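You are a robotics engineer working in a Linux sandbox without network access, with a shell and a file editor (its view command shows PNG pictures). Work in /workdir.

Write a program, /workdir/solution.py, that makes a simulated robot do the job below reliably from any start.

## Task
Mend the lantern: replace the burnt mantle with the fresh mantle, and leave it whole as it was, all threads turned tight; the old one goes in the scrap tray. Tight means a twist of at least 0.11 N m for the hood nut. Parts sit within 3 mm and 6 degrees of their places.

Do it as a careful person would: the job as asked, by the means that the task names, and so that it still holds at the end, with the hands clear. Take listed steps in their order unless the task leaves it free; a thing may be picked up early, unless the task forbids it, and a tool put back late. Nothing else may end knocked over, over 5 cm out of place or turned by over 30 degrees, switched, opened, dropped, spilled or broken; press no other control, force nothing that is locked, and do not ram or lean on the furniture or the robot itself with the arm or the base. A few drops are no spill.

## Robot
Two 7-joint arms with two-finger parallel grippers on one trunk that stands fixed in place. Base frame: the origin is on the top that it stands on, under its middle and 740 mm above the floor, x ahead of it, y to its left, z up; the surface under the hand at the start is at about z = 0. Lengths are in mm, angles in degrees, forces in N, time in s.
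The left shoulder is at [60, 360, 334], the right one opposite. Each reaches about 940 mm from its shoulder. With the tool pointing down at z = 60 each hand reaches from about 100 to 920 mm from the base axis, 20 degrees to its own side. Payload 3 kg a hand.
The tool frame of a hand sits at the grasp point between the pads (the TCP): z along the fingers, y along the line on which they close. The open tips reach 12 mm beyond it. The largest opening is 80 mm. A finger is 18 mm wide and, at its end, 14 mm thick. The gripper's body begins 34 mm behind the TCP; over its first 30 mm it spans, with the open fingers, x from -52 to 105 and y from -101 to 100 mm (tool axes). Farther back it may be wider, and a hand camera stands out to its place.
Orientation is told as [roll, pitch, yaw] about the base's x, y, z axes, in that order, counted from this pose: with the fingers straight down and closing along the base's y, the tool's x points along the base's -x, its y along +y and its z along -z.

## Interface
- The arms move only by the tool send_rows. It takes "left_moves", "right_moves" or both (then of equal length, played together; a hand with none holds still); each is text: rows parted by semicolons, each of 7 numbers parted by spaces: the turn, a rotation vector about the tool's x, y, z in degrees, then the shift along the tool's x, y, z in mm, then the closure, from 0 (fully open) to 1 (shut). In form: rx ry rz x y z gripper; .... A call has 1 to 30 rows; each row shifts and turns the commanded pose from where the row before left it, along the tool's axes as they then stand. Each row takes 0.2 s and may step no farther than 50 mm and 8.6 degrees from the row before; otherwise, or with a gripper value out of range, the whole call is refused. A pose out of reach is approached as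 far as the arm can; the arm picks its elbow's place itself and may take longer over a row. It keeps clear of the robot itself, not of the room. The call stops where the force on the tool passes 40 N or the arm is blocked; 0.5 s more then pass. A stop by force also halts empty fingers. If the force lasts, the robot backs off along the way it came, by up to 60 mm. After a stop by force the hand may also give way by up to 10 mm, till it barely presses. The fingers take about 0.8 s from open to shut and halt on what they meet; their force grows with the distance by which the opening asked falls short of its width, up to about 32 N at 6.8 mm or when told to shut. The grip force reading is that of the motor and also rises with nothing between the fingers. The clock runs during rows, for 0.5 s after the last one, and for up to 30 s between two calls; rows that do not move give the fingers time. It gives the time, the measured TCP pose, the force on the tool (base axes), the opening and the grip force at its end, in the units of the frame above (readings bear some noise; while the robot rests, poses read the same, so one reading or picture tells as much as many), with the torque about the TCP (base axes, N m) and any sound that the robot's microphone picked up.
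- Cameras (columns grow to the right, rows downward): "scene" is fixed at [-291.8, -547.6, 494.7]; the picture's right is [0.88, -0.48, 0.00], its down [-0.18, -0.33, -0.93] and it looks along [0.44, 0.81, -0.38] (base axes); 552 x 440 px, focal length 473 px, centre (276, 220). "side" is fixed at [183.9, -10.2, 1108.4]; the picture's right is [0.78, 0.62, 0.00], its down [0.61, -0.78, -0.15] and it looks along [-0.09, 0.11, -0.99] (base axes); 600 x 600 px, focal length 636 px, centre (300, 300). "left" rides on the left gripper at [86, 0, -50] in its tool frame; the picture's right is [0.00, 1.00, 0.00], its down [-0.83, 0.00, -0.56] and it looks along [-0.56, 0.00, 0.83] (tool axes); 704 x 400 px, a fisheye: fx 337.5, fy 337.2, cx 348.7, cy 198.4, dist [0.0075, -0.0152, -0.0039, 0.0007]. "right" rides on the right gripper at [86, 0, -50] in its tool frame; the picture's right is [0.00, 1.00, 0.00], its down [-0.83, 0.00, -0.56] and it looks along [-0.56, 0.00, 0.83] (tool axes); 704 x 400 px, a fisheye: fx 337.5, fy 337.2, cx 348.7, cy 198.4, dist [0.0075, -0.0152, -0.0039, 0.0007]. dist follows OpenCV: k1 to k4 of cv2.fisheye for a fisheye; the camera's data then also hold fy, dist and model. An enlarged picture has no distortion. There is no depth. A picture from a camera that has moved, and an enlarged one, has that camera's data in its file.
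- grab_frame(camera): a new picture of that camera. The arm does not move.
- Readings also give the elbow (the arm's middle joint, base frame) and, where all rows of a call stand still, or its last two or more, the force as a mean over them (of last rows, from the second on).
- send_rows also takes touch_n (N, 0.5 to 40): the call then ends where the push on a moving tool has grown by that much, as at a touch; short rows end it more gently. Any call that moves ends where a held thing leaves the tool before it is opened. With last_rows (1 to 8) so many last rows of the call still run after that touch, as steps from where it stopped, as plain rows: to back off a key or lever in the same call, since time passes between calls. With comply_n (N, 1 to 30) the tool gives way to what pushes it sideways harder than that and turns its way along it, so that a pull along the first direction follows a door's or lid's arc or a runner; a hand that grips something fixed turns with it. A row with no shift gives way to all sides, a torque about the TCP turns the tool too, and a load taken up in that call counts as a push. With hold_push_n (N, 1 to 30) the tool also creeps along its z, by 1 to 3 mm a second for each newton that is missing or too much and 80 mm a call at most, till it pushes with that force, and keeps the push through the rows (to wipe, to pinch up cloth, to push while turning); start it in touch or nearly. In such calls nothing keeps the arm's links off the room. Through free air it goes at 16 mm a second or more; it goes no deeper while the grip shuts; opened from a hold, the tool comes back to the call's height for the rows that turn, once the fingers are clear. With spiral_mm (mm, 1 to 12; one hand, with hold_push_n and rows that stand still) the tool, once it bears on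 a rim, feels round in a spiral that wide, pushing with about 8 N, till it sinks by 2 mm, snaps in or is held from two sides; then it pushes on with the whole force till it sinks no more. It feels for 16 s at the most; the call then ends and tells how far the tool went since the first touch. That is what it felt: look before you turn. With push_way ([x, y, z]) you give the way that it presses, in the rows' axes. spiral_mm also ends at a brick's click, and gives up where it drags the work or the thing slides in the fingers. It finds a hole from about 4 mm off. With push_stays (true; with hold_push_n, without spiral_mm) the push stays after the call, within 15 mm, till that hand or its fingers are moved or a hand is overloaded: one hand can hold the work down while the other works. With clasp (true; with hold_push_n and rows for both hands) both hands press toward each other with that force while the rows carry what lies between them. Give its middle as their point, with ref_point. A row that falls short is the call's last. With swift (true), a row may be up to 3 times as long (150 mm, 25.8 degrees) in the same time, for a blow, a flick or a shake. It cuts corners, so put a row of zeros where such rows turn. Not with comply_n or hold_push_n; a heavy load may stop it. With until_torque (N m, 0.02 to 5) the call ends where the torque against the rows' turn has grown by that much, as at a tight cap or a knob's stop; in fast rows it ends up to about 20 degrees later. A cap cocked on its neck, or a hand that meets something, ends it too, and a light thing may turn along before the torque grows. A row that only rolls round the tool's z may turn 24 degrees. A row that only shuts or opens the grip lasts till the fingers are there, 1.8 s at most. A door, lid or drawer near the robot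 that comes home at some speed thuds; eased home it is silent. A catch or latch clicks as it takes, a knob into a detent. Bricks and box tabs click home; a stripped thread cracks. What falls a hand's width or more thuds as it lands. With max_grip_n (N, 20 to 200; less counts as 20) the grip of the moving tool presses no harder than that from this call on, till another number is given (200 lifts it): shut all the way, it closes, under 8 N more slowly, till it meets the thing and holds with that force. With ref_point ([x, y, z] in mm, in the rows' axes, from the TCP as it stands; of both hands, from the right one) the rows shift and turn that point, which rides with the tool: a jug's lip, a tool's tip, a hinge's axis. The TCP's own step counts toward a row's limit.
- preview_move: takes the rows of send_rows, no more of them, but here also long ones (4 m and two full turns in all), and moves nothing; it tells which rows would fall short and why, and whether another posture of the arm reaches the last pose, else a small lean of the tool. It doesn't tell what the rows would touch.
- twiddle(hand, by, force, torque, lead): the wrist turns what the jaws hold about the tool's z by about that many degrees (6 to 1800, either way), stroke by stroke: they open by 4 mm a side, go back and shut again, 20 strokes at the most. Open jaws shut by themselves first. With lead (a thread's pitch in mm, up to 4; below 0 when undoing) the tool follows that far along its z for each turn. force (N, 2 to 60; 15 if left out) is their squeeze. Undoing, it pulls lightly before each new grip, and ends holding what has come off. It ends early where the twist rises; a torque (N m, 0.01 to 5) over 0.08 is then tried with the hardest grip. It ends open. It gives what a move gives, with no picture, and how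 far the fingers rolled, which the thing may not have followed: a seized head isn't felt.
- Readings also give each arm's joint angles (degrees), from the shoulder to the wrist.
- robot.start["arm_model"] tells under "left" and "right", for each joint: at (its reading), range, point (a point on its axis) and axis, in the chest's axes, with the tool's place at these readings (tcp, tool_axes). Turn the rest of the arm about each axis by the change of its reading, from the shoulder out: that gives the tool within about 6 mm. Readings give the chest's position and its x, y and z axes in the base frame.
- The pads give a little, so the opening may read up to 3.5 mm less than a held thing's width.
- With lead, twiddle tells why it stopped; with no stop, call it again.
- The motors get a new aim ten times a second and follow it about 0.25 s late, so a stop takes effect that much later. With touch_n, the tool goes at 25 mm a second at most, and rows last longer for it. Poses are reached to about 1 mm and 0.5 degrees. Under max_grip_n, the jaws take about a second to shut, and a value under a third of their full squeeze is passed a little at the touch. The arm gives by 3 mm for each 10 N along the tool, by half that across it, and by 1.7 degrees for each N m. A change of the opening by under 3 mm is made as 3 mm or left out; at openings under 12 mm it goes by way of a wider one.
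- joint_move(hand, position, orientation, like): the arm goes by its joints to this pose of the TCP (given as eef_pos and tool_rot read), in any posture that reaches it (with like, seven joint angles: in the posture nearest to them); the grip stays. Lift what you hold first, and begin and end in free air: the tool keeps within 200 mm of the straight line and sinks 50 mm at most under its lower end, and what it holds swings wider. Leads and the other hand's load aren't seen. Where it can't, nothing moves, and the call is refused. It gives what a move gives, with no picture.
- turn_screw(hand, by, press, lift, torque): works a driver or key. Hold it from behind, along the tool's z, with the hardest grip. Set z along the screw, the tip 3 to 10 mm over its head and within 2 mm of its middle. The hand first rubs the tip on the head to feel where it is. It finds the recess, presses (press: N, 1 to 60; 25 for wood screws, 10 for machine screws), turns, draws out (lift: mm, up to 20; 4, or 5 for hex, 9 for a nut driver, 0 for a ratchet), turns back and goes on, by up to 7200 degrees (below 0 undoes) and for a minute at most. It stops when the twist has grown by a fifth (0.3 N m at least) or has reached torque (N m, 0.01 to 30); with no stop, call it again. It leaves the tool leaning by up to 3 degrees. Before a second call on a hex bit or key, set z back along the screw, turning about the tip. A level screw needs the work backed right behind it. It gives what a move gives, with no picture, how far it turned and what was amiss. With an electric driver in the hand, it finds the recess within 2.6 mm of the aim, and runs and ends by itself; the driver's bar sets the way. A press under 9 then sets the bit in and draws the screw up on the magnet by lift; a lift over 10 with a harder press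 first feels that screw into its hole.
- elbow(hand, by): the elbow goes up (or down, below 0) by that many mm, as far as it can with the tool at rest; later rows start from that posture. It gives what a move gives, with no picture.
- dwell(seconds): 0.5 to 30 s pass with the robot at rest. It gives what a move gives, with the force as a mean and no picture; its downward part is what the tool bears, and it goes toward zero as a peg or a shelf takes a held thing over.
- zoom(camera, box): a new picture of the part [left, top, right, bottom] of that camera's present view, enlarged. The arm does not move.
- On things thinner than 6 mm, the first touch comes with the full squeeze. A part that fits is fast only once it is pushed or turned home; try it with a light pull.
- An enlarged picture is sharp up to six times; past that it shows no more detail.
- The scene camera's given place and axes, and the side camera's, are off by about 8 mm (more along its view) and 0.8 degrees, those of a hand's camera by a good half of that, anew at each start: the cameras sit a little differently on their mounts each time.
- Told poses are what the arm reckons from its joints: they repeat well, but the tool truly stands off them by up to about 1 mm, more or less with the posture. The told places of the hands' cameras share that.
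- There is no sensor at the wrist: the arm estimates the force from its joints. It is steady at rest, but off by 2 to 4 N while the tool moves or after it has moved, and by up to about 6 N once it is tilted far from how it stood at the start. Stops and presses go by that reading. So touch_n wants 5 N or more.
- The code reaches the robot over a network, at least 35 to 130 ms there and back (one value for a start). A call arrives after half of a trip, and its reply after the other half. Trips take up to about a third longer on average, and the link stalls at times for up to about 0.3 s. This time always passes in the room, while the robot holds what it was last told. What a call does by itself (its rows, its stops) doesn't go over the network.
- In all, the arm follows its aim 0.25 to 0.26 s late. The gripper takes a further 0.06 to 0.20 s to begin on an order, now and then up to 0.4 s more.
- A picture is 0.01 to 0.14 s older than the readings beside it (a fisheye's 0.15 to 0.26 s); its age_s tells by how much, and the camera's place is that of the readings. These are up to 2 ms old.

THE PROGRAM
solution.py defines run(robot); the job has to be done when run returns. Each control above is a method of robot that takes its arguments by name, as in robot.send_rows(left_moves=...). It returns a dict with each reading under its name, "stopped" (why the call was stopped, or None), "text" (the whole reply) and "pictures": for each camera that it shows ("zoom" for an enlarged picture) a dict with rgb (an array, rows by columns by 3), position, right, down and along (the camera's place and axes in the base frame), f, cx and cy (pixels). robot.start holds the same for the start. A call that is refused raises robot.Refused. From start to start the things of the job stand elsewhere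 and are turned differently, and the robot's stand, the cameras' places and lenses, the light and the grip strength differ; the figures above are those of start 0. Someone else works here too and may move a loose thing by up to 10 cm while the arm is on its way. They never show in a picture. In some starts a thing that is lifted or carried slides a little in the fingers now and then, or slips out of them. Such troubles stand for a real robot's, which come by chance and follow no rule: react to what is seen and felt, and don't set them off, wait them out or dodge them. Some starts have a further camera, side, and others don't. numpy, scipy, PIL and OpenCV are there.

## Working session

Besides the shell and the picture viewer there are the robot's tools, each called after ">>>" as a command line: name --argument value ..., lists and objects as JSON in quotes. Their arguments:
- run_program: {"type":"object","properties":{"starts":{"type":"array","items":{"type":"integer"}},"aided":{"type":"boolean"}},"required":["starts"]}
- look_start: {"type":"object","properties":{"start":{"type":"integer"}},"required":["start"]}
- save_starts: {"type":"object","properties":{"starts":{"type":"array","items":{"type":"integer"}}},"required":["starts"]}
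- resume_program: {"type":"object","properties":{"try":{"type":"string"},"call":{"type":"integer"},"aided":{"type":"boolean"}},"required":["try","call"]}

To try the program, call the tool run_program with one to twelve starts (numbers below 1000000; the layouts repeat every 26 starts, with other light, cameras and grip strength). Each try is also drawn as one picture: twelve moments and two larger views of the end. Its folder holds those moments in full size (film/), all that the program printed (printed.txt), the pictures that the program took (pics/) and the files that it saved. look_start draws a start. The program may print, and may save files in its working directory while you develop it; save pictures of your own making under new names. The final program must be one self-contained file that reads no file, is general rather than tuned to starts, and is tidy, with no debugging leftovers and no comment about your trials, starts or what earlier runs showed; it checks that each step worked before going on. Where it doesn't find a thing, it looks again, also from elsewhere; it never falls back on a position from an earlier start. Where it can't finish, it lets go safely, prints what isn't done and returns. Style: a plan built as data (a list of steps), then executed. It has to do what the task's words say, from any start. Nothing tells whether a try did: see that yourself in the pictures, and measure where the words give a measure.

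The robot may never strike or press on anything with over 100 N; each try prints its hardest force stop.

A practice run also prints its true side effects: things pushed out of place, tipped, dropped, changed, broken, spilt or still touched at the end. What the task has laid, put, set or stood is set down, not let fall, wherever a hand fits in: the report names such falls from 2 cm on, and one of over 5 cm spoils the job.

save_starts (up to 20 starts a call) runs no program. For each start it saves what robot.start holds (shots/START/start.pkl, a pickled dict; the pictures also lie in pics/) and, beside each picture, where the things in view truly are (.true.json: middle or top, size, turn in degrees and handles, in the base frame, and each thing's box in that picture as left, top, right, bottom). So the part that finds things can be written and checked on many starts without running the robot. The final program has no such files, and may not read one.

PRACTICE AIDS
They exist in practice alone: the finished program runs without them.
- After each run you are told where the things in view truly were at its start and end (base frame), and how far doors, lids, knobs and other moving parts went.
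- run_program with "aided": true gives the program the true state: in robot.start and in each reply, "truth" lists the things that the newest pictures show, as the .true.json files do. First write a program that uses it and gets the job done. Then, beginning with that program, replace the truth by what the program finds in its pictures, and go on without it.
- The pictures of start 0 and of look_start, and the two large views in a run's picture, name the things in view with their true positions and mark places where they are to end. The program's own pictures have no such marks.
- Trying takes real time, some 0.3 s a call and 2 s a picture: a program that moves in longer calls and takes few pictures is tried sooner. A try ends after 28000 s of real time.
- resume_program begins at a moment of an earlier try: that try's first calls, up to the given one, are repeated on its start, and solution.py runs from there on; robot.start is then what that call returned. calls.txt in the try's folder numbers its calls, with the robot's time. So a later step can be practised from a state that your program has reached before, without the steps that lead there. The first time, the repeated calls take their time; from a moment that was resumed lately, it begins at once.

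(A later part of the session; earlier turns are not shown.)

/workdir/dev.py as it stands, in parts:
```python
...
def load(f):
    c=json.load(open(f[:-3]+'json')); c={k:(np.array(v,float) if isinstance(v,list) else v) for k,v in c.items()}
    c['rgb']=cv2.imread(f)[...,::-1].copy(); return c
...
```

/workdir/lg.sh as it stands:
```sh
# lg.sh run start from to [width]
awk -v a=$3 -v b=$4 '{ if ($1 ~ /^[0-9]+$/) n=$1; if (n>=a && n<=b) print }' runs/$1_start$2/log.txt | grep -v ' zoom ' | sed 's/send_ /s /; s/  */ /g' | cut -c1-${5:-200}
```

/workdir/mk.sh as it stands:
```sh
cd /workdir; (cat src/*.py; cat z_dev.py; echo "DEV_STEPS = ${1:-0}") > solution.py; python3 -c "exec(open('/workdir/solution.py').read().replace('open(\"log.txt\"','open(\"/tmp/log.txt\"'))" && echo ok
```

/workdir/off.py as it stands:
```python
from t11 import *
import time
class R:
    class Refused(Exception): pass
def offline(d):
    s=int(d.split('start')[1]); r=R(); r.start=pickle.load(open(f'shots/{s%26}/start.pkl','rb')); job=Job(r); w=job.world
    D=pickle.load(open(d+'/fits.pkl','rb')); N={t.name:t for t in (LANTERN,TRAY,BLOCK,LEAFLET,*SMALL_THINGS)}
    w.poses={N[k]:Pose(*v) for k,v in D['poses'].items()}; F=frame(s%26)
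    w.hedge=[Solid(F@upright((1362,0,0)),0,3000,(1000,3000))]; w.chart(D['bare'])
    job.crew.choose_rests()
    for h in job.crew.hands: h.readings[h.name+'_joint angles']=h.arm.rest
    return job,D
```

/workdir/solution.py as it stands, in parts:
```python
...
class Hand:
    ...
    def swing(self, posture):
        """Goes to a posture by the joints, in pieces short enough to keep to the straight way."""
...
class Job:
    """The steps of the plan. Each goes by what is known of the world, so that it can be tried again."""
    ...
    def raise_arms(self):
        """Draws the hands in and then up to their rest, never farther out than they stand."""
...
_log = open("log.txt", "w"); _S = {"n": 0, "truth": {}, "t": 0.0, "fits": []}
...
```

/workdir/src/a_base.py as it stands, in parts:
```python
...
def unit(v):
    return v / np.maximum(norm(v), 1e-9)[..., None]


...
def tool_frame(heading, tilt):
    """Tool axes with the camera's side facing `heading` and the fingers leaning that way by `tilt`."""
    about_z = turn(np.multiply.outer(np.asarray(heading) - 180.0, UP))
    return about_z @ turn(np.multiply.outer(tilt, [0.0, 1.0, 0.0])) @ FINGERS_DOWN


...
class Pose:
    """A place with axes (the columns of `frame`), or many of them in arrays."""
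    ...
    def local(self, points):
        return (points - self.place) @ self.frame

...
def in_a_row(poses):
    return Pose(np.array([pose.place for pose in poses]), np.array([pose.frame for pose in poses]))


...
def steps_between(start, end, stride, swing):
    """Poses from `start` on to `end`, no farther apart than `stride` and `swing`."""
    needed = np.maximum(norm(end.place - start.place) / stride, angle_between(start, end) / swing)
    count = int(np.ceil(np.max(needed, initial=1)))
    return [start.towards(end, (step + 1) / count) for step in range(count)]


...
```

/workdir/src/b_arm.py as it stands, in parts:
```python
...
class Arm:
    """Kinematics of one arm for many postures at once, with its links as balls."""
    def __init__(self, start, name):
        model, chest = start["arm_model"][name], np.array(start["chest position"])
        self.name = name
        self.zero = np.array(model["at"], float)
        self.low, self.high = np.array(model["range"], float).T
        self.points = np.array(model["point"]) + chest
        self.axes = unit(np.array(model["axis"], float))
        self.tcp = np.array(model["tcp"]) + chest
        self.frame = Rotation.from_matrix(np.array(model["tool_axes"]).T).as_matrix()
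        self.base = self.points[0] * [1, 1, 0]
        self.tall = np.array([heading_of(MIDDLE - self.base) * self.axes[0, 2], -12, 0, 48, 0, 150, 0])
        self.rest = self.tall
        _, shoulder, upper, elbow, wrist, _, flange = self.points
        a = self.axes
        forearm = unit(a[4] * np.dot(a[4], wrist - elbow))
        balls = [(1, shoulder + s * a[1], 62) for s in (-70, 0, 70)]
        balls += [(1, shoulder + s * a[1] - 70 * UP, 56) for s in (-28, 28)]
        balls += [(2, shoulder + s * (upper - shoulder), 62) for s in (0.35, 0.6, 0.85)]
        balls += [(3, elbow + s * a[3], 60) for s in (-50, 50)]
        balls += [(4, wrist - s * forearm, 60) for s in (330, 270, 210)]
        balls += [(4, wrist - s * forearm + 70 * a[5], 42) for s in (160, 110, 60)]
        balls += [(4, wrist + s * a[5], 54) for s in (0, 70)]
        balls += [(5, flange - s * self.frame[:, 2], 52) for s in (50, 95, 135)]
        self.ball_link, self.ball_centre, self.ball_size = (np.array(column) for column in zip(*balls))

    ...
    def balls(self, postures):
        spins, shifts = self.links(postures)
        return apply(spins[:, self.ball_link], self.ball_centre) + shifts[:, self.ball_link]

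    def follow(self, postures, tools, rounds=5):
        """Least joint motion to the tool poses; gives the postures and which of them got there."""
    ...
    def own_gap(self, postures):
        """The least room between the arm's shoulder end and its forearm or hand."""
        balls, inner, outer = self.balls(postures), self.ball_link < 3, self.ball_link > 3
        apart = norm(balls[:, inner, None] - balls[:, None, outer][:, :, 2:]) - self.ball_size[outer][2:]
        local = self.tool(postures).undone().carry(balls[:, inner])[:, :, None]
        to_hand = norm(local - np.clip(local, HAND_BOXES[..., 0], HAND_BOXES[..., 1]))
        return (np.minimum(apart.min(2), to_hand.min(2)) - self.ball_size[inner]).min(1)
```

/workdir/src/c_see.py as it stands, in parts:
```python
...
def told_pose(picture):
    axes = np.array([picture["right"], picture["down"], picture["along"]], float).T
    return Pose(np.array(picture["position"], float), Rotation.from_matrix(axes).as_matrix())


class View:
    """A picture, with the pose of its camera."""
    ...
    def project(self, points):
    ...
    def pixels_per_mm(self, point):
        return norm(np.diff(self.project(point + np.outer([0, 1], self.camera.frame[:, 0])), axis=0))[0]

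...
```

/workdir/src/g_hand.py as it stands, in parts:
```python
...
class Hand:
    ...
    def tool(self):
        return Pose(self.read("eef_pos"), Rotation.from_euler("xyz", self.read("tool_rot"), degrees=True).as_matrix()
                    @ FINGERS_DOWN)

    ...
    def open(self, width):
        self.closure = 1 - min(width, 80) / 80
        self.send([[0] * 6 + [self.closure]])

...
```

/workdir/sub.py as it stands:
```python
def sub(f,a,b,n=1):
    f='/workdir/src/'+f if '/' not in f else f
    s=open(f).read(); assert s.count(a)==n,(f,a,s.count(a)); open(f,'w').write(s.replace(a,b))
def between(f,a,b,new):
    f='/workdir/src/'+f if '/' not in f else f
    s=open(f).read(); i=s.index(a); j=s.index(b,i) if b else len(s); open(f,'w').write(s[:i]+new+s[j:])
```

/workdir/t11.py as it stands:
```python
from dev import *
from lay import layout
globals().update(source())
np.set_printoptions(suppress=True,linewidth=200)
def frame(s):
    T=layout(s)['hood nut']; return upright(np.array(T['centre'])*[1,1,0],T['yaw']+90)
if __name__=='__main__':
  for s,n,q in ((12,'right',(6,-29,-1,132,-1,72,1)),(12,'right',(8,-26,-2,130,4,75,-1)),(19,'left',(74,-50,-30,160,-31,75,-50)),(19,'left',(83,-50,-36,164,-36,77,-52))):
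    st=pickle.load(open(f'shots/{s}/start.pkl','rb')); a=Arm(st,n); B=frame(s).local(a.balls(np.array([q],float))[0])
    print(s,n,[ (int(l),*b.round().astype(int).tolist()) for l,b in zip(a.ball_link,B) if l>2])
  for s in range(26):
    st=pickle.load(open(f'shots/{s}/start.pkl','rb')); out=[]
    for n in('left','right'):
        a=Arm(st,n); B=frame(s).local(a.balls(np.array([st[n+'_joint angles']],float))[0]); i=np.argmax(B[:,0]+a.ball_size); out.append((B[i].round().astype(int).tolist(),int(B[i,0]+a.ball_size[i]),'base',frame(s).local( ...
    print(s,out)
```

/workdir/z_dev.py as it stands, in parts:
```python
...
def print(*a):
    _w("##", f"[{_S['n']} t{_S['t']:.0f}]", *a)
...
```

```bash
cd /workdir && ./lg.sh 026 13 294 302; echo; ./lg.sh 026 13 419 441; echo; ./lg.sh 026 6 263 267; ./lg.sh 026 6 430 442; echo;  ./lg.sh 026 14 326 334; ./lg.sh 026 14 468 475
```

```text
 fit 294 guard foot (258.6,360.4,-3.5) ax (0.00,0.00,1.00) yaw-30 moved (0.6,0.4,-3.5) score 0.62 ERR (-0.4,-1.6,-3.5) tilt0
## [294 t434] take off the globe
295 right joint t439 r1 (342.5,263.5,335.6) h130 t40 F (2.7,0.1,-3.5) M (0.06,0.11,0.06) w75.2 q (68,19,-12,99,50,60,82) 
296 right joint t441 r1 (206.2,161.7,621.5) h207 t24 F (3.6,-1.5,-2.4) M (0.26,0.26,0.05) w75.2 q (67,4,-3,74,25,105,41) 
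297 right joint t443 r1 (134.0,-132.3,804.3) h252 t6 F (0.0,-1.6,-1.0) M (0.15,-0.21,-0.07) w75.2 q (68,-12,3,48,1,150,-1) 
298 right joint t445 r1 (276.1,-258.2,804.7) h205 t6 F (1.8,-0.2,-0.1) M (0.00,-0.01,-0.21) w75.2 q (23,-12,1,48,1,150,-0) 
299 right joint t447 r1 (283.4,-448.1,804.2) h158 t6 F (0.5,-0.2,-1.3) M (-0.20,-0.13,0.11) w75.2 q (-20,-12,-1,48,-0,150,0) 
300 left joint t450 r1 (342.0,291.4,774.9) h165 t13 F (1.0,-0.4,-0.5) M (-0.15,0.11,0.00) w80.0 q (21,-5,-7,48,1,150,-0) 
301 left joint t452 r1 (265.4,95.9,742.6) h128 t19 F (1.2,0.6,-0.7) M (-0.14,0.09,-0.04) w80.0 q (39,1,14,48,-0,150,1) 
## [301 t452] setback: the left arm did not get to its posture: None
302 left joint t454 r1 (337.4,279.3,775.6) h165 t12 F (0.8,0.2,0.3) M (-0.14,-0.08,-0.08) w80.0 q (21,-6,-4,48,-1,150,2) 

 fit 419 fresh mantle foot (292.3,-181.1,2.5) ax (0.00,0.00,1.00) yaw30 moved (-0.1,0.8,-0.9) score 0.58 ERR (-1.7,-1.1,-1.5) tilt0
## [419 t596] put on the fresh mantle
420 left joint t600 r1 (308.6,-214.2,77.6) h148 t42 F (2.0,-0.3,-0.8) M (-0.04,0.11,-0.10) w39.5 q (62,57,-3,67,21,94,22) 
421 left joint t602 r1 (382.6,-38.3,225.2) h152 t37 F (0.7,-0.1,0.6) M (-0.02,-0.11,0.04) w39.5 q (62,24,-16,101,11,92,17) 
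422 left joint t604 r1 (328.6,163.2,273.5) h156 t40 F (1.8,0.2,-1.7) M (0.04,0.15,-0.15) w39.5 q (64,-9,-31,135,3,91,11) 
423 left joint t605 r1 (328.7,163.0,73.1) h156 t40 F (1.4,-1.0,-1.6) M (0.07,0.23,0.01) w39.5 q (61,20,-26,140,16,64,-4) 
424 left preview_move every row is in reach
 route left of 12 cost 1.74 src (288,181,-0) goal (188,49,140) open 40 h156 t40 lift 70.0
425 left s t606 r1 (328.2,163.1,73.5) h156 t40 F (2.1,-1.1,-1.1) M (0.05,0.17,-0.03) w39.5 q 
 fit 426 fresh mantle foot (288.5,179.4,-1.5) ax (0.00,0.00,1.00) yaw-4 moved (0.5,0.2,-1.4) score 0.62 ERR (-0.5,-0.6,-1.5) tilt0
427 left s t607 r1 (329.1,161.2,72.6) h156 t40 F (1.8,-1.0,-0.7) M (-0.03,0.16,-0.03) w39.5 q 
428 left s t611 r14 {'touch_n': 8} (291.1,178.0,22.2) h157 t40 F (3.6,-0.6,0.2) M (0.13,0.16,0.01) w39.5 q 
429 left s t612 r1 {'max_grip_n': 20} (291.2,178.0,22.2) h157 t40 F (3.6,-0.6,0.2) M (0.13,0.16,0.01) w24.4 q 
430 left s t614 r6 (290.3,178.9,91.7) h156 t40 F (1.5,0.0,-1.7) M (-0.03,0.24,-0.04) w24.4 q 
431 left s t617 r10 (245.0,14.6,264.9) h150 t40 F (0.4,-1.0,-0.7) M (0.09,-0.01,-0.12) w24.4 q 
 fit 432 lantern foot (188.3,49.0,1.4) ax (0.00,0.00,1.00) yaw0 moved (0.4,0.2,1.4) score 0.49 
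433 left s t619 r4 (190.6,47.8,263.5) h150 t40 F (1.5,-1.1,-0.9) M (0.14,0.08,-0.12) w24.4 q 
 fit 434 fresh mantle foot (187.2,48.6,240.9) ax (0.02,-0.02,1.00) yaw-11 moved (-1.1,-0.5,1.4) score 0.65 ERR (-1.5,-0.8,-0.1) tilt0
435 left s t620 r1 (191.5,48.4,263.3) h151 t39 F (0.8,-0.8,0.3) M (0.00,-0.03,-0.09) w24.4 q 
436 left s t627 r30 {'touch_n': 6} (191.0,48.0,190.6) h151 t38 F (1.0,0.7,0.0) M (-0.07,0.00,0.02) w24.4 q 
437 left s t630 r11 {'touch_n': 6} (190.6,47.7,164.5) h151 t39 F (0.7,0.1,-0.3) M (-0.09,0.03,0.04) w24.4 q 
438 left s t631 r1 (190.6,47.7,164.5) h151 t39 F (0.7,0.1,-0.4) M (-0.09,0.04,0.04) w40.3 q 
439 left s t633 r6 (227.3,29.7,215.3) h151 t38 F (1.1,-0.8,-2.1) M (-0.01,0.21,-0.16) w40.3 q 
 fit 440 fresh mantle foot (187.0,47.0,138.6) ax (0.02,0.04,1.00) yaw-10 moved (-1.3,-2.0,-2.8) score 0.58 ERR (-1.5,-1.2,-1.4) tilt0
## [440 t633] setback: the fresh mantle does not sit in its place
441 left s t635 r5 (251.2,16.6,250.4) h151 t38 F (3.6,-0.2,0.1) M (-0.12,0.26,-0.09) w40.3 q 

 fit 263 lantern foot (239.7,-151.3,1.7) ax (0.00,0.00,1.00) yaw0 moved (0.3,0.3,0.2) score 0.23 
## [264 t401] take off the nut
265 left joint t406 r1 (239.8,-150.8,296.1) h40 t0 F (0.6,-0.9,0.8) M (0.19,0.11,0.12) w40.6 q (52,1,18,122,-1,56,-69) 
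266 left joint t407 r1 (240.4,-150.7,298.3) h60 t0 F (-0.1,-1.4,1.1) M (0.05,0.14,0.08) w40.6 q (52,1,18,122,-0,57,-49) 
## [266 t407] setback: the left arm did not get to its posture: None
267 left joint t410 r1 (240.0,-150.6,498.7) h60 t0 F (0.4,-0.5,2.1) M (0.11,0.05,0.02) w40.6 q (51,-3,19,97,1,86,-50) 
430 left s t705 r1 (240.5,-150.7,263.7) h190 t39 F (1.1,-0.5,1.5) M (0.27,0.00,-0.02) w23.8 q 
431 left s t711 r30 {'touch_n': 6} (240.6,-151.9,207.3) h190 t39 F (0.6,0.0,1.0) M (0.32,-0.01,0.07) w23.8 q stopped in row 26 (left hand): the force on the tool changed by as much as was asked; the c
432 left s t712 r1 (240.4,-151.6,213.3) h190 t39 F (0.6,0.0,0.1) M (0.31,0.08,0.14) w23.8 q 
 fit 433 fresh mantle foot (237.3,-153.1,189.2) ax (0.00,0.00,1.00) yaw-0 moved (-0.0,-0.1,-0.3) score 0.69 ERR (-0.7,-1.1,-0.8) tilt1
434 left s t714 r1 (240.6,-150.9,212.9) h190 t39 F (0.4,-0.3,0.3) M (0.32,0.01,0.12) w23.8 q 
435 left s t718 r20 {'touch_n': 6} (241.6,-151.6,163.8) h191 t39 F (-0.5,0.0,0.6) M (0.27,-0.05,0.29) w23.8 q 
436 left s t719 r1 (241.7,-151.6,163.7) h191 t39 F (-0.3,0.2,0.7) M (0.24,-0.07,0.31) w39.8 q 
437 left s t721 r6 (281.1,-142.3,215.4) h191 t39 F (0.2,0.7,0.2) M (0.12,-0.05,0.30) w39.8 q 
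 fit 438 fresh mantle foot (238.9,-154.6,139.3) ax (0.01,0.06,1.00) yaw-0 moved (-0.8,-2.2,-1.0) score 0.50 ERR (-0.9,-2.5,-0.7) tilt0
## [438 t721] put on the globe
439 left joint t725 r1 (378.2,-154.5,152.4) h127 t11 F (0.6,-0.8,1.0) M (0.00,0.25,0.18) w39.8 q (62,28,-4,105,2,57,4) 
440 left joint t726 r1 (440.1,-224.8,126.3) h55 t25 F (-0.4,-2.1,0.2) M (0.14,0.07,0.25) w39.8 q (64,38,-4,96,-33,43,-37) 
441 left joint t728 r1 (444.2,-276.3,115.7) h11 t36 F (1.9,-0.2,-1.1) M (-0.09,0.20,0.05) w39.8 q (63,44,-1,91,-54,36,-60) stopped (left hand): the arm was blocked; the commanded pose is now the measu
## [441 t728] setback: the left arm did not get to its posture: stopped (left hand): the arm was blocked; the commanded pose is now the measured one
442 left s t730 r5 (418.1,-273.3,151.5) h12 t36 F (0.3,-1.3,-0.1) M (-0.03,0.10,0.10) w39.8 q 

326 right s t508 r10 {'touch_n': 6} (162.0,3.8,175.9) h210 t39 F (0.5,-0.2,-2.4) M (0.00,0.25,-0.03) w24.2 q stopped in row 7 (right hand): the force on the tool changed by as much as was asked; the c
327 right s t509 r1 (161.9,4.0,181.4) h210 t39 F (-0.3,-4.3,-2.6) M (-0.05,0.21,-0.24) w24.2 q 
 fit 328 fresh mantle foot (159.5,5.1,157.7) ax (0.00,-0.00,1.00) yaw-30 moved (-0.1,0.3,0.1) score 0.48 ERR (-0.5,2.1,-1.3) tilt1
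329 right s t510 r1 (162.3,2.8,182.8) h210 t39 F (-0.3,-2.0,-1.5) M (-0.02,0.13,-0.12) w24.2 q 
330 right s t512 r8 {'touch_n': 6} (162.2,2.4,163.9) h210 t39 F (2.7,0.0,-0.8) M (0.03,0.23,-0.19) w24.2 q 
331 right s t514 r1 (161.8,2.7,163.3) h210 t39 F (0.4,0.2,-1.9) M (0.09,0.14,0.01) w40.3 q 
332 right s t515 r6 (196.9,22.6,215.9) h210 t39 F (0.0,-1.2,-1.4) M (0.05,0.21,-0.04) w40.3 q 
 fit 333 fresh mantle foot (158.8,2.0,138.4) ax (0.02,0.04,1.00) yaw-30 moved (-0.3,-1.8,-3.0) score 0.51 ERR (-0.9,0.8,-1.6) tilt0
## [333 t515] setback: the fresh mantle does not sit in its place
334 right s t518 r5 (221.7,36.7,251.0) h210 t39 F (0.6,0.2,-1.6) M (-0.09,0.15,-0.04) w40.3 q 
 fit 468 fresh mantle foot (470.0,81.8,-0.1) ax (0.00,0.00,1.00) yaw8 moved (0.0,1.8,-0.1) score 0.10 ERR (277.0,-119.2,-4.1) tilt0
 fit 468 fresh mantle foot (401.9,11.1,12.2) ax (-0.91,-0.41,0.00) yaw24 moved (-1.5,6.2,-0.0) score 0.31 ERR (224.5,1.4,-146.8) tilt0
 fit 468 fresh mantle foot (401.9,10.5,12.1) ax (-0.93,-0.36,0.00) yaw21 moved (-2.1,10.5,-0.1) score 0.34 ERR (224.1,1.8,-146.9) tilt0
 fit 469 fresh mantle foot (346.2,-130.3,11.9) ax (-0.98,-0.18,0.00) yaw11 moved (-0.4,1.4,-0.1) score 0.50 ERR (167.5,-135.7,-147.1) tilt0
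 fit 470 guard foot (349.6,-93.4,-4.8) ax (0.00,0.00,1.00) yaw30 moved (-0.4,-0.4,-0.9) score 0.43 ERR (-1.4,-1.4,-4.8) tilt0
471 left joint t680 r1 (330.4,-220.4,440.1) h195 t22 F (0.6,0.6,1.9) M (-0.04,-0.02,0.04) w80.0 q (59,19,-1,78,21,90,72) 
 route left of 12 cost 0.09 src (330,-220,440) goal (330,-220,440) open 80 h195 t22 lift 0.0
472 left grab_frame 
473 left joint t683 r1 (357.1,-190.9,224.3) h205 t10 F (0.9,-0.1,0.8) M (-0.17,0.12,0.01) w80.0 q (75,22,-12,105,-6,57,92) 
474 left joint t684 r1 (294.6,-122.5,79.7) h191 t24 F (2.2,-0.1,1.2) M (-0.07,0.30,-0.07) w80.0 q (92,26,-24,131,-34,25,112) stopped (left hand): the arm was blocked; the commanded pose is now the mea
## [474 t684] setback: the left arm did not get to its posture: stopped (left hand): the arm was blocked; the commanded pose is now the measured one
475 left s t686 r5 (276.9,-125.3,121.0) h191 t24 F (1.7,0.1,0.4) M (-0.10,0.17,-0.19) w80.0 q 
```

```bash
cd /workdir && ls runs/026_start6 runs/026_start6/film; sed -n '440,443p' runs/026_start6/calls.txt | cut -c1-500; sed -n '473,476p' runs/026_start14/calls.txt | cut -c1-500; python3 -c "
import pickle
s=pickle.load(open('shots/6/start.pkl','rb')); print(s['arm_model']['left']['range'])"; ls runs/026_start6/pics | wc -l; du -sh runs; df -h . | tail -1
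```

```text
runs/026_start6:
calls.txt
film
film.png
fits.pkl
log.txt
pics
printed.txt
solution.py

runs/026_start6/film:
00_0s.png
01_57s.png
02_116s.png
03_169s.png
04_261s.png
05_401s.png
06_630s.png
07_820s.png
08_1010s.png
09_1179s.png
10_1451s.png
11_1698s.png
440 726.5 s joint_move
441 728.0 s joint_move
442 729.6 s send_rows
443 732.1 s joint_move
473 682.6 s joint_move
474 684.3 s joint_move
475 685.9 s send_rows
476 687.9 s joint_move
[[-164.0, 164.0], [-99.0, 99.0], [-164.0, 164.0], [6.0, 174.0], [-164.0, 164.0], [-33.0, 179.0], [-209.0, 119.0]]
1758
2.9G	runs
/dev/vda        252G  4.5G   77G   6% /
```

```bash
cd /workdir && cat > t17.py <<'EOF'
from off import *
for s,q in ((6,(63,44,-1,91,-54,36,-60)),(14,(92,26,-24,131,-34,25,112))):
    st=pickle.load(open(f'shots/{s}/start.pkl','rb')); a=Arm(st,'left'); q=np.array([q],float)
    print(s,a.tool(q).place.round()); print([(int(l),*b.round().astype(int).tolist(),int(r)) for l,b,r in zip(a.ball_link,a.balls(q)[0],a.ball_size) if l>2])
EOF
python3 t17.py; grep -n -A12 '^438 ' runs/026_start6/log.txt | grep -E 'route|joint' | cut -c1-300;  grep -E '^44[2-4] ' runs/026_start6/log.txt; grep -E 'fit .* lantern' runs/026_start6/log.txt | awk '$2>420 && $2<500' | cut -c1-120
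```

```text
6 [[ 444. -277.  116.]]
[(3, 143, 89, 503, 60), (3, 232, 136, 505, 60), (4, 232, 27, 524, 60), (4, 253, -11, 482, 60), (4, 273, -48, 439, 60), (4, 344, -96, 445, 42), (4, 361, -127, 409, 42), (4, 378, -158, 374, 42), (4, 343, -179, 291, 54), (4, 398, -195, 331, 54), (5, 356, -268, 237, 52), (5, 330, -265, 274, 52), (5, 307, -262, 306, 52)]
14 [[ 288. -121.   74.]]
[(3, 40, 136, 576, 60), (3, 133, 169, 594, 60), (4, 122, 62, 571, 60), (4, 140, 41, 518, 60), (4, 157, 21, 464, 60), (4, 235, -11, 446, 42), (4, 250, -28, 401, 42), (4, 265, -46, 357, 42), (4, 219, -51, 277, 54), (4, 282, -66, 303, 54), (5, 228, -133, 211, 52), (5, 209, -136, 252, 52), (5, 193, -139, 289, 52)]
995-439 left joint t725 r1  (378.2,-154.5,152.4) h127 t11 F (0.6,-0.8,1.0) M (0.00,0.25,0.18) w39.8 q (62,28,-4,105,2,57,4) 
996-440 left joint t726 r1  (440.1,-224.8,126.3) h55 t25 F (-0.4,-2.1,0.2) M (0.14,0.07,0.25) w39.8 q (64,38,-4,96,-33,43,-37) 
997-441 left joint t728 r1  (444.2,-276.3,115.7) h11 t36 F (1.9,-0.2,-1.1) M (-0.09,0.20,0.05) w39.8 q (63,44,-1,91,-54,36,-60) stopped (left hand): the arm was blocked; the commanded pose is now the measured one
1000-443 left joint t732 r1  (453.5,-214.7,437.3) h62 t35 F (1.1,-2.1,0.1) M (0.04,0.15,0.15) w39.8 q (64,21,-0,80,-35,75,-40) 
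1001-444 left joint t734 r1  (345.9,-71.9,661.3) h102 t17 F (1.1,-1.2,0.4) M (0.25,0.15,0.01) w39.8 q (64,5,1,64,-18,113,-20) 
1002-445 left joint t736 r1  (165.2,145.2,804.8) h116 t6 F (-0.4,-0.9,1.2) M (0.15,0.04,0.18) w39.8 q (61,-12,2,48,1,150,-1) 
1003-446 left joint t738 r1  (282.6,273.5,805.2) h159 t6 F (0.4,-0.6,0.8) M (0.07,0.21,0.23) w39.8 q (20,-12,1,48,1,150,-0) 
1004-447 left joint t740 r1  (282.9,448.0,804.5) h201 t6 F (0.9,-1.1,2.2) M (0.17,0.16,0.23) w39.8 q (-19,-12,-2,48,-0,150,1) 
442 left send_ t730 r5  (418.1,-273.3,151.5) h12 t36 F (0.3,-1.3,-0.1) M (-0.03,0.10,0.10) w39.8 q  
443 left joint t732 r1  (453.5,-214.7,437.3) h62 t35 F (1.1,-2.1,0.1) M (0.04,0.15,0.15) w39.8 q (64,21,-0,80,-35,75,-40) 
444 left joint t734 r1  (345.9,-71.9,661.3) h102 t17 F (1.1,-1.2,0.4) M (0.25,0.15,0.01) w39.8 q (64,5,1,64,-18,113,-20) 
   fit 427 lantern foot (237.7,-152.4,0.3) ax (0.00,0.00,1.00) yaw1 moved (-0.8,0.1,-0.9) score 0.46 
   fit 451 lantern foot (236.6,-152.6,0.3) ax (0.00,0.00,1.00) yaw1 moved (0.9,-0.2,-0.0) score 0.35 
   fit 471 lantern foot (238.0,-150.9,2.1) ax (0.00,0.00,1.00) yaw1 moved (-0.7,-0.3,1.7) score 0.33 
```

```bash
cd /workdir && cat > ex1.py <<'EOF'
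def run(robot):
    job=Job(robot); _S["job"]=job; job.raise_arms(); h=job.crew.hands[0]
    def go(q):
        try: h.swing(np.array(q,float))
        except Setback as e: print(q,e)
    for dq1,dq2 in ((-75,-25),(-75,0)):
        for seq in ([(59,19,-1,78,21,90,72),(75,22,-12,105,-6,57,92),(92,26,-24,131,-34,24,112)],[(62,28,-4,105,2,57,4),(64,38,-4,96,-33,43,-37),(66,48,-4,87,-68,29,-78)],[(62,28,-4,105,2,57,4),(62,28,-4,105,2,20,4),(62,28,-4,105,2,-10,4)]):
            go((0,0,0,80,0,100,0))
            for q in seq: go(np.array(q)+[dq1,dq2,0,0,0,0,0])
    _log.close()
EOF
./mk.sh 0; cat ex1.py >> solution.py
```

```text
ok
```

>>> run_program --starts '[14]' --aided true

```text
start 14: the program ran to its end; ended at 69 s after 36 calls; force stops 0; side effects: none; picture: runs/027_start14/film.png
truly, at the start (base frame, mm): fresh mantle middle [243.0, -217.0, 19.0], turned -72.0 degrees; lantern globe middle [160.0, 0.0, 157.0], turned 90.0 degrees; globe guard middle [160.0, 0.0, 158.0], turned 90.0 degrees; lantern hood middle [160.0, 0.0, 198.0], turned 90.0 degrees; hood nut middle [160.0, 0.0, 216.0], turned 90.0 degrees; scrap tray inside top [185.0, 201.0, 4.0], turned 104.0 degrees
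truly, at the end (base frame, mm): fresh mantle middle [243.0, -217.0, 19.0], turned -72.0 degrees; lantern globe middle [160.0, 0.0, 157.0], turned 90.0 degrees; globe guard middle [160.0, 0.0, 158.0], turned 90.0 degrees; lantern hood middle [160.0, 0.0, 198.0], turned 90.0 degrees; hood nut middle [160.0, 0.0, 216.0], turned 90.0 degrees; scrap tray inside top [185.0, 201.0, 4.0], turned 104.0 degrees
```

```bash
cd /workdir && ./lg.sh 027 14 7 100 | sed 's/M ([^)]*)//'
```

```text
7 left joint t16 r1 (417.2,163.3,718.7) h151 t3 F (-0.3,-0.2,-0.1)  w80.0 q (30,-6,-2,64,0,125,-0) 
8 left joint t18 r1 (594.4,360.6,590.6) h180 t0 F (-0.9,0.5,1.5)  w80.0 q (15,0,-16,80,0,100,-0) 
9 left joint t20 r1 (590.9,445.7,697.3) h269 t27 F (0.4,0.2,-0.2)  w80.0 q (-10,-6,-6,78,20,90,73) 
10 left joint t22 r1 (658.8,502.4,492.7) h281 t21 F (1.1,0.8,2.1)  w80.0 q (-10,-3,-2,105,-5,57,91) 
11 left joint t23 r1 (649.1,434.9,300.4) h266 t31 F (1.1,0.2,0.9)  w80.0 q (-8,1,1,131,-35,24,113) 
12 left joint t25 r1 (664.8,439.6,445.3) h234 t20 F (0.4,0.4,-0.5)  w80.0 q (-6,1,3,105,-18,62,57) 
13 left joint t27 r1 (594.5,359.5,591.2) h180 t0 F (1.1,1.8,-0.1)  w80.0 q (-4,0,5,80,-0,100,0) 
14 left joint t29 r1 (661.5,539.2,427.5) h201 t15 F (1.2,-1.1,1.3)  w80.0 q (-13,3,-4,105,2,57,4) 
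15 left joint t31 r1 (745.7,583.8,446.9) h138 t39 F (-1.0,1.0,0.4)  w80.0 q (-11,13,-4,96,-33,43,-37) 
16 left joint t33 r1 (832.1,552.6,455.0) h53 t63 F (-0.5,1.3,1.4)  w80.0 q (-8,23,-6,87,-67,29,-78) 
17 left joint t34 r1 (737.2,518.9,538.5) h135 t39 F (1.9,1.5,-0.3)  w80.0 q (-4,11,-3,84,-34,64,-39) 
18 left joint t36 r1 (594.4,360.2,590.3) h180 t0 F (0.8,0.2,0.3)  w80.0 q (-1,0,1,80,-0,100,0) 
19 left joint t38 r1 (662.2,539.7,427.3) h201 t15 F (0.7,-0.1,1.2)  w80.0 q (-9,3,-8,105,2,57,4) 
20 left joint t40 r1 (735.9,566.4,546.8) h200 t52 F (0.4,1.7,-0.2)  w80.0 q (-9,3,-8,105,2,20,4) 
21 left joint t41 r1 (735.7,569.7,663.4) h198 t82 F (1.1,1.5,-0.5)  w80.0 q (-12,3,-4,105,6,-10,0) 
22 left joint t43 r1 (735.3,452.6,605.1) h188 t41 F (0.3,2.2,0.9)  w80.0 q (-7,2,-1,92,3,45,0) 
23 left joint t45 r1 (594.2,360.0,590.0) h180 t0 F (1.0,0.7,-0.1)  w80.0 q (-3,-0,3,80,-0,100,0) 
24 left joint t48 r1 (690.3,474.5,437.6) h270 t22 F (-1.5,-1.3,1.6)  w80.0 q (-15,19,-2,78,21,90,72) 
25 left joint t49 r1 (670.1,501.8,224.7) h280 t10 F (0.0,1.5,-0.3)  w80.0 q (0,22,-12,105,-6,57,92) 
26 left joint t51 r1 (586.5,453.3,74.9) h265 t24 F (1.2,1.0,0.9)  w80.0 q (18,26,-25,131,-34,24,112) 
27 left joint t53 r1 (674.1,436.2,314.1) h233 t18 F (0.2,0.8,-1.4)  w80.0 q (10,13,-13,106,-17,62,56) 
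28 left joint t55 r1 (593.8,360.1,590.8) h180 t0 F (0.5,0.9,0.1)  w80.0 q (8,-0,-8,80,-0,100,-0) 
29 left joint t57 r1 (643.2,535.5,154.5) h202 t10 F (-0.3,1.5,1.3)  w80.0 q (-13,28,-4,105,2,57,4) 
30 left joint t59 r1 (727.1,580.5,133.9) h130 t25 F (-0.7,0.9,1.9)  w80.0 q (-11,38,-4,96,-33,43,-38) 
31 left joint t60 r1 (809.0,549.3,108.5) h56 t44 F (0.9,1.4,1.0)  w80.0 q (-8,48,-5,87,-67,29,-79) 
32 left joint t62 r1 (764.9,520.6,384.3) h130 t33 F (1.2,1.3,0.3)  w80.0 q (-4,24,-2,84,-33,64,-39) 
33 left joint t64 r1 (593.9,360.1,590.6) h180 t0 F (1.8,1.0,0.4)  w80.0 q (-1,-0,1,80,-0,100,0) 
34 left joint t66 r1 (643.5,535.3,154.4) h202 t10 F (1.1,0.1,1.4)  w80.0 q (-13,28,-4,105,2,57,4) 
35 left joint t67 r1 (759.7,571.7,229.0) h202 t27 F (-0.1,0.7,0.1)  w80.0 q (-12,28,-5,105,3,20,3) 
36 left joint t69 r1 (806.1,586.2,334.7) h200 t57 F (3.0,0.5,0.6)  w80.0 q (-13,28,-4,105,3,-10,3) 
```

```bash
cd /workdir && cat > t17.py <<'EOF'
from off import *
ims=[]
for s,cam in ((0,'scene'),(0,'side'),(14,'scene'),(6,'scene')):
    st=pickle.load(open(f'shots/{s}/start.pkl','rb')); p=st['pictures'][cam]; v=View(p,told_pose(p)); im=cv2.resize(np.array(p['rgb']),None,fx=1.3,fy=1.3)
    for n in ('left','right'):
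        a=Arm(st,n); q=np.array([st[n+'_joint angles']],float)
        if s==0 and cam=='scene': print(n,a.axes.round(2).tolist())
        for l,b,r in zip(a.ball_link,a.balls(q)[0],a.ball_size):
            if l>2 and v.camera.local(b)[2]>100: cv2.circle(im,tuple((v.project(b)*1.3).astype(int).tolist()),int(1.3*r*v.pixels_per_mm(b)),{3:(255,0,0),4:(0,255,0),5:(0,0,255)}[l],1)
    c=np.zeros((780,780,3),np.uint8); c[:im.shape[0],:im.shape[1]]=im[:780,:780]; ims.append(c)
cv2.imwrite('v/a.png',np.vstack([np.hstack(ims[:2]),np.hstack(ims[2:])[:580]])[...,::-1])
EOF
python3 t17.py
```

```text
left [[0.0, 0.0, -1.0], [0.04, 1.0, 0.0], [0.44, -0.02, -0.9], [0.02, 1.0, -0.01], [-0.96, 0.02, 0.27], [0.03, 1.0, 0.0], [-0.0, 0.0, 1.0]]
right [[0.0, 0.0, 1.0], [-0.55, 0.84, 0.0], [-0.06, -0.04, 1.0], [-0.61, 0.79, -0.01], [0.77, 0.6, -0.24], [-0.61, 0.79, -0.0], [0.0, 0.0, -1.0]]
```

View /workdir/v/a.png

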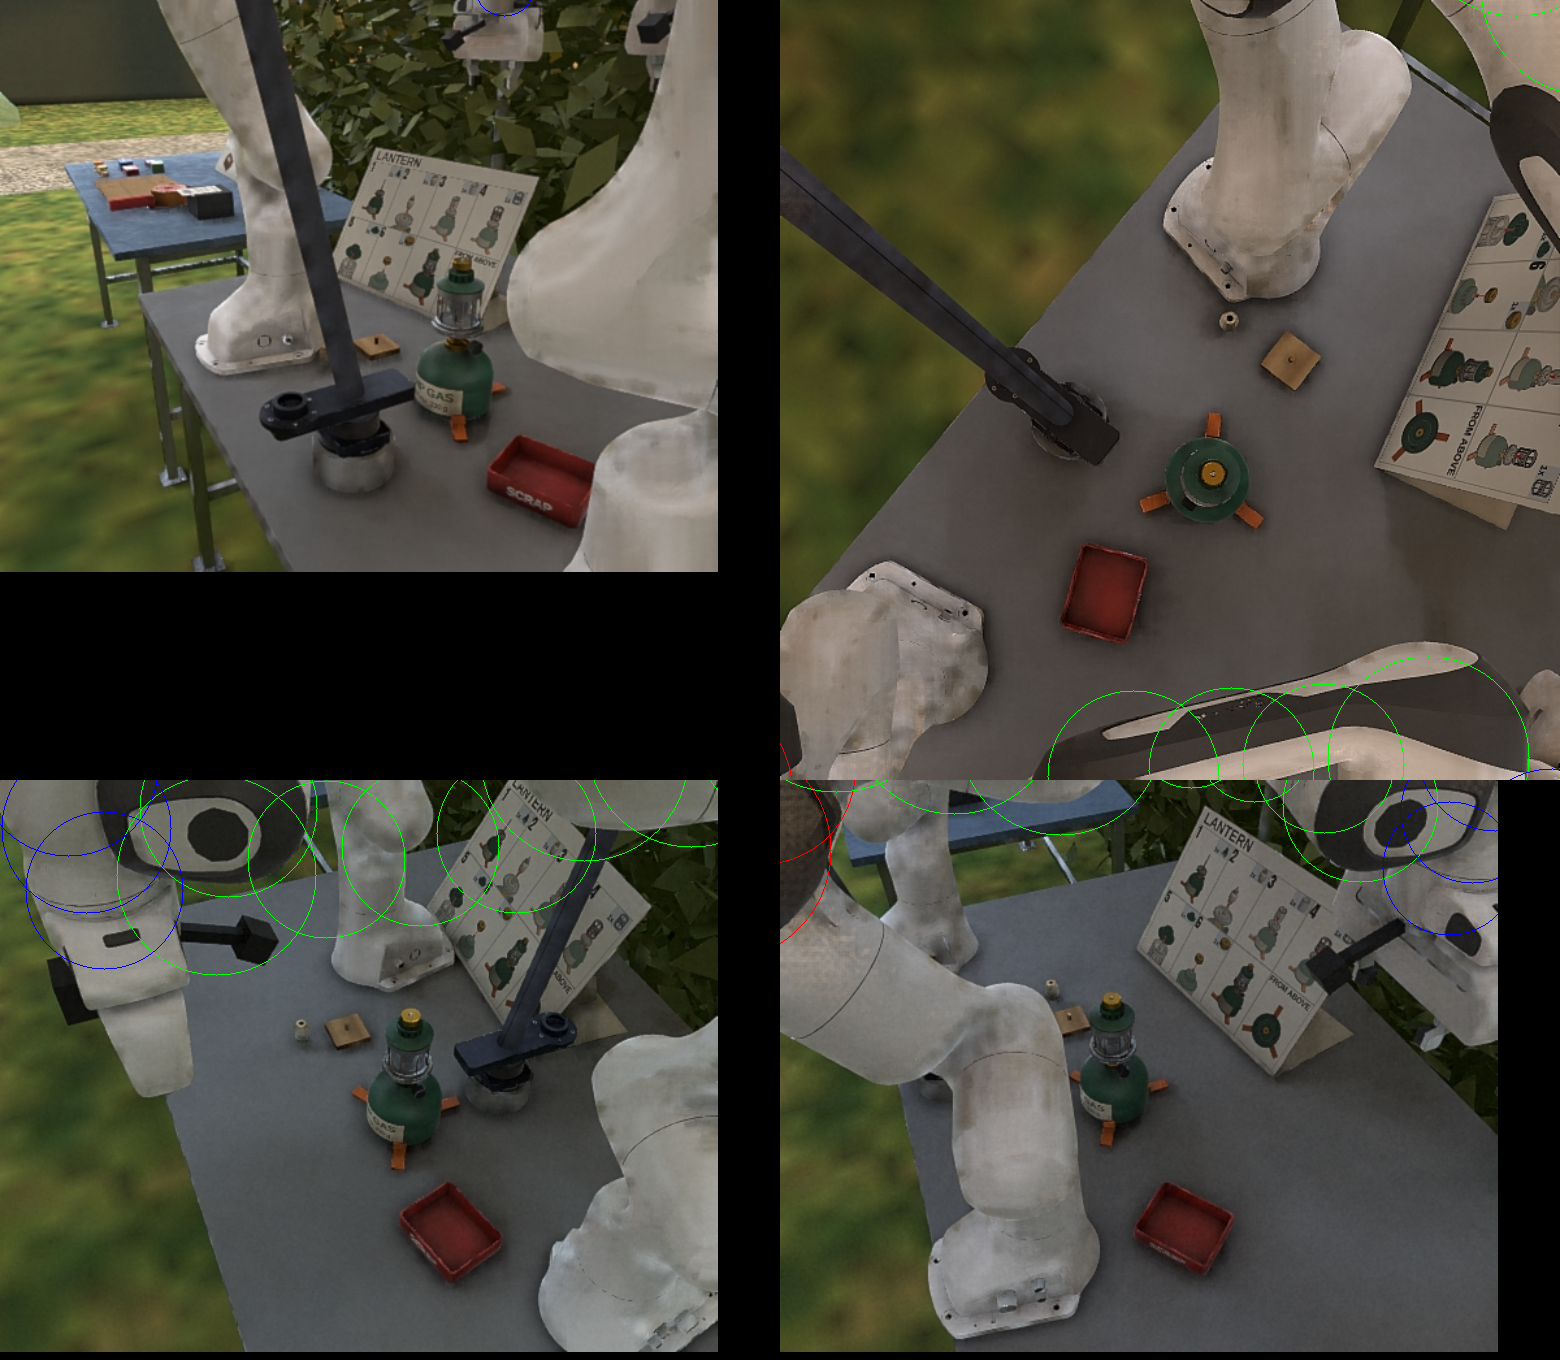

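```bash
cd /workdir && cat > e.py <<'EOF'
from sub import *
sub('b_arm.py','''        forearm = unit(a[4] * np.dot(a[4], wrist - elbow))
''','''        forearm, inward = unit(a[4] * np.dot(a[4], wrist - elbow)), a[5] * a[0, 2]
''')
sub('b_arm.py','70 * a[5], 42','70 * inward, 42')
sub('b_arm.py','wrist + s * a[5], 54','wrist + s * inward, 54')
EOF
python3 e.py; cat > t17.py <<'EOF'
from off import *
st=pickle.load(open(f'shots/0/start.pkl','rb')); a=Arm(st,'left')
for q0 in ((43,23,17,105,-6,93,3),(69,23,-12,105,2,93,-4)):
    q=np.array([q0],float)
    for tgt in (Pose(np.array([297,-14.7,265.4]),tool_frame(120,40)),Pose(np.array([223.4,-225.7,99.8]),tool_frame(120,40)),Pose(np.array([185.9,-169,97.5]),tool_frame(119,40)),Pose(np.array([185.2,-169,80]),tool_frame(119,43))):
        for t in steps_between(a.tool(q),in_a_row([tgt]),20,10): q,ok=a.follow(q,t)
        print(q.round(),ok,a.own_gap(q).round(),[(int(l),*b.round().astype(int).tolist()) for l,b in zip(a.ball_link,a.balls(q)[0]) if l>2][::2])
EOF
python3 t17.py; grep -h "fall short" runs/026*/log.txt | sed 's/.*fall short//' | cut -c1-110 | sort | uniq -c | sort -rn | head -20
```

```text
[[ 42.  12.  18. 112.  -4.  96.   1.]] [ True] [159.] [(3, 108, 220, 629), (4, 200, 170, 664), (4, 248, 82, 598), (4, 226, -25, 543), (4, 331, -71, 481), (5, 345, -98, 380), (5, 373, -146, 445)]
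[[59. 55. 19. 70. -6. 96. 17.]] [ True] [163.] [(3, 148, 69, 464), (4, 234, 4, 488), (4, 251, -97, 424), (4, 199, -200, 384), (4, 280, -272, 312), (5, 272, -309, 215), (5, 299, -357, 280)]
[[56. 43. 21. 93. -4. 85. 18.]] [ True] [165.] [(3, 142, 102, 523), (4, 223, 27, 532), (4, 230, -61, 451), (4, 170, -153, 398), (4, 243, -216, 310), (5, 233, -253, 212), (5, 259, -301, 278)]
[[57. 47. 21. 89. -4. 88. 18.]] [ True] [166.] [(3, 146, 90, 504), (4, 228, 17, 512), (4, 235, -72, 431), (4, 175, -164, 377), (4, 247, -226, 289), (5, 235, -258, 190), (5, 263, -309, 252)]
[[ 70.  12. -12. 112.   1.  96.  -3.]] [ True] [159.] [(3, 84, 204, 624), (4, 173, 153, 665), (4, 229, 71, 598), (4, 216, -36, 539), (4, 326, -74, 480), (5, 345, -98, 380), (5, 373, -146, 445)]
[[75. 54. -5. 70. 11. 96.  8.]] [ True] [163.] [(3, 98, 54, 452), (4, 171, -18, 495), (4, 206, -112, 429), (4, 171, -219, 381), (4, 267, -277, 314), (5, 272, -309, 215), (5, 299, -357, 280)]
[[78. 41. -5. 92. 11. 86.  7.]] [ True] [165.] [(3, 77, 84, 514), (4, 150, 5, 540), (4, 179, -77, 457), (4, 138, -174, 394), (4, 228, -221, 312), (5, 233, -253, 212), (5, 259, -301, 278)]
[[77. 45. -4. 89. 11. 89.  7.]] [ True] [166.] [(3, 82, 72, 495), (4, 155, -6, 520), (4, 183, -88, 437), (4, 143, -184, 373), (4, 232, -231, 291), (5, 235, -258, 190), (5, 263, -309, 252)]
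      1 : row 3, 4, 5 (row 3: the arm would meet the robot's body; short by 161.0 mm and 28.0 degrees; another posture
      1 : row 3, 4 (row 3: the arm would meet the robot's body; short by 24.0 mm and 1.0 degrees; another posture of t
      1 : row 3, 4 (row 3: the arm would meet the robot's body; short by 22.0 mm and 4.0 degrees; another posture of t
      1 : row 3, 4 (row 3: the arm would meet the robot's body; short by 22.0 mm and 2.0 degrees; another posture of t
      1 : row 3, 4 (row 3: the arm would meet the robot's body; short by 22.0 mm and 1.0 degrees; another posture of t
      1 : row 3, 4 (row 3: the arm would meet the robot's body; short by 21.0 mm and 4.0 degrees; another posture of t
```

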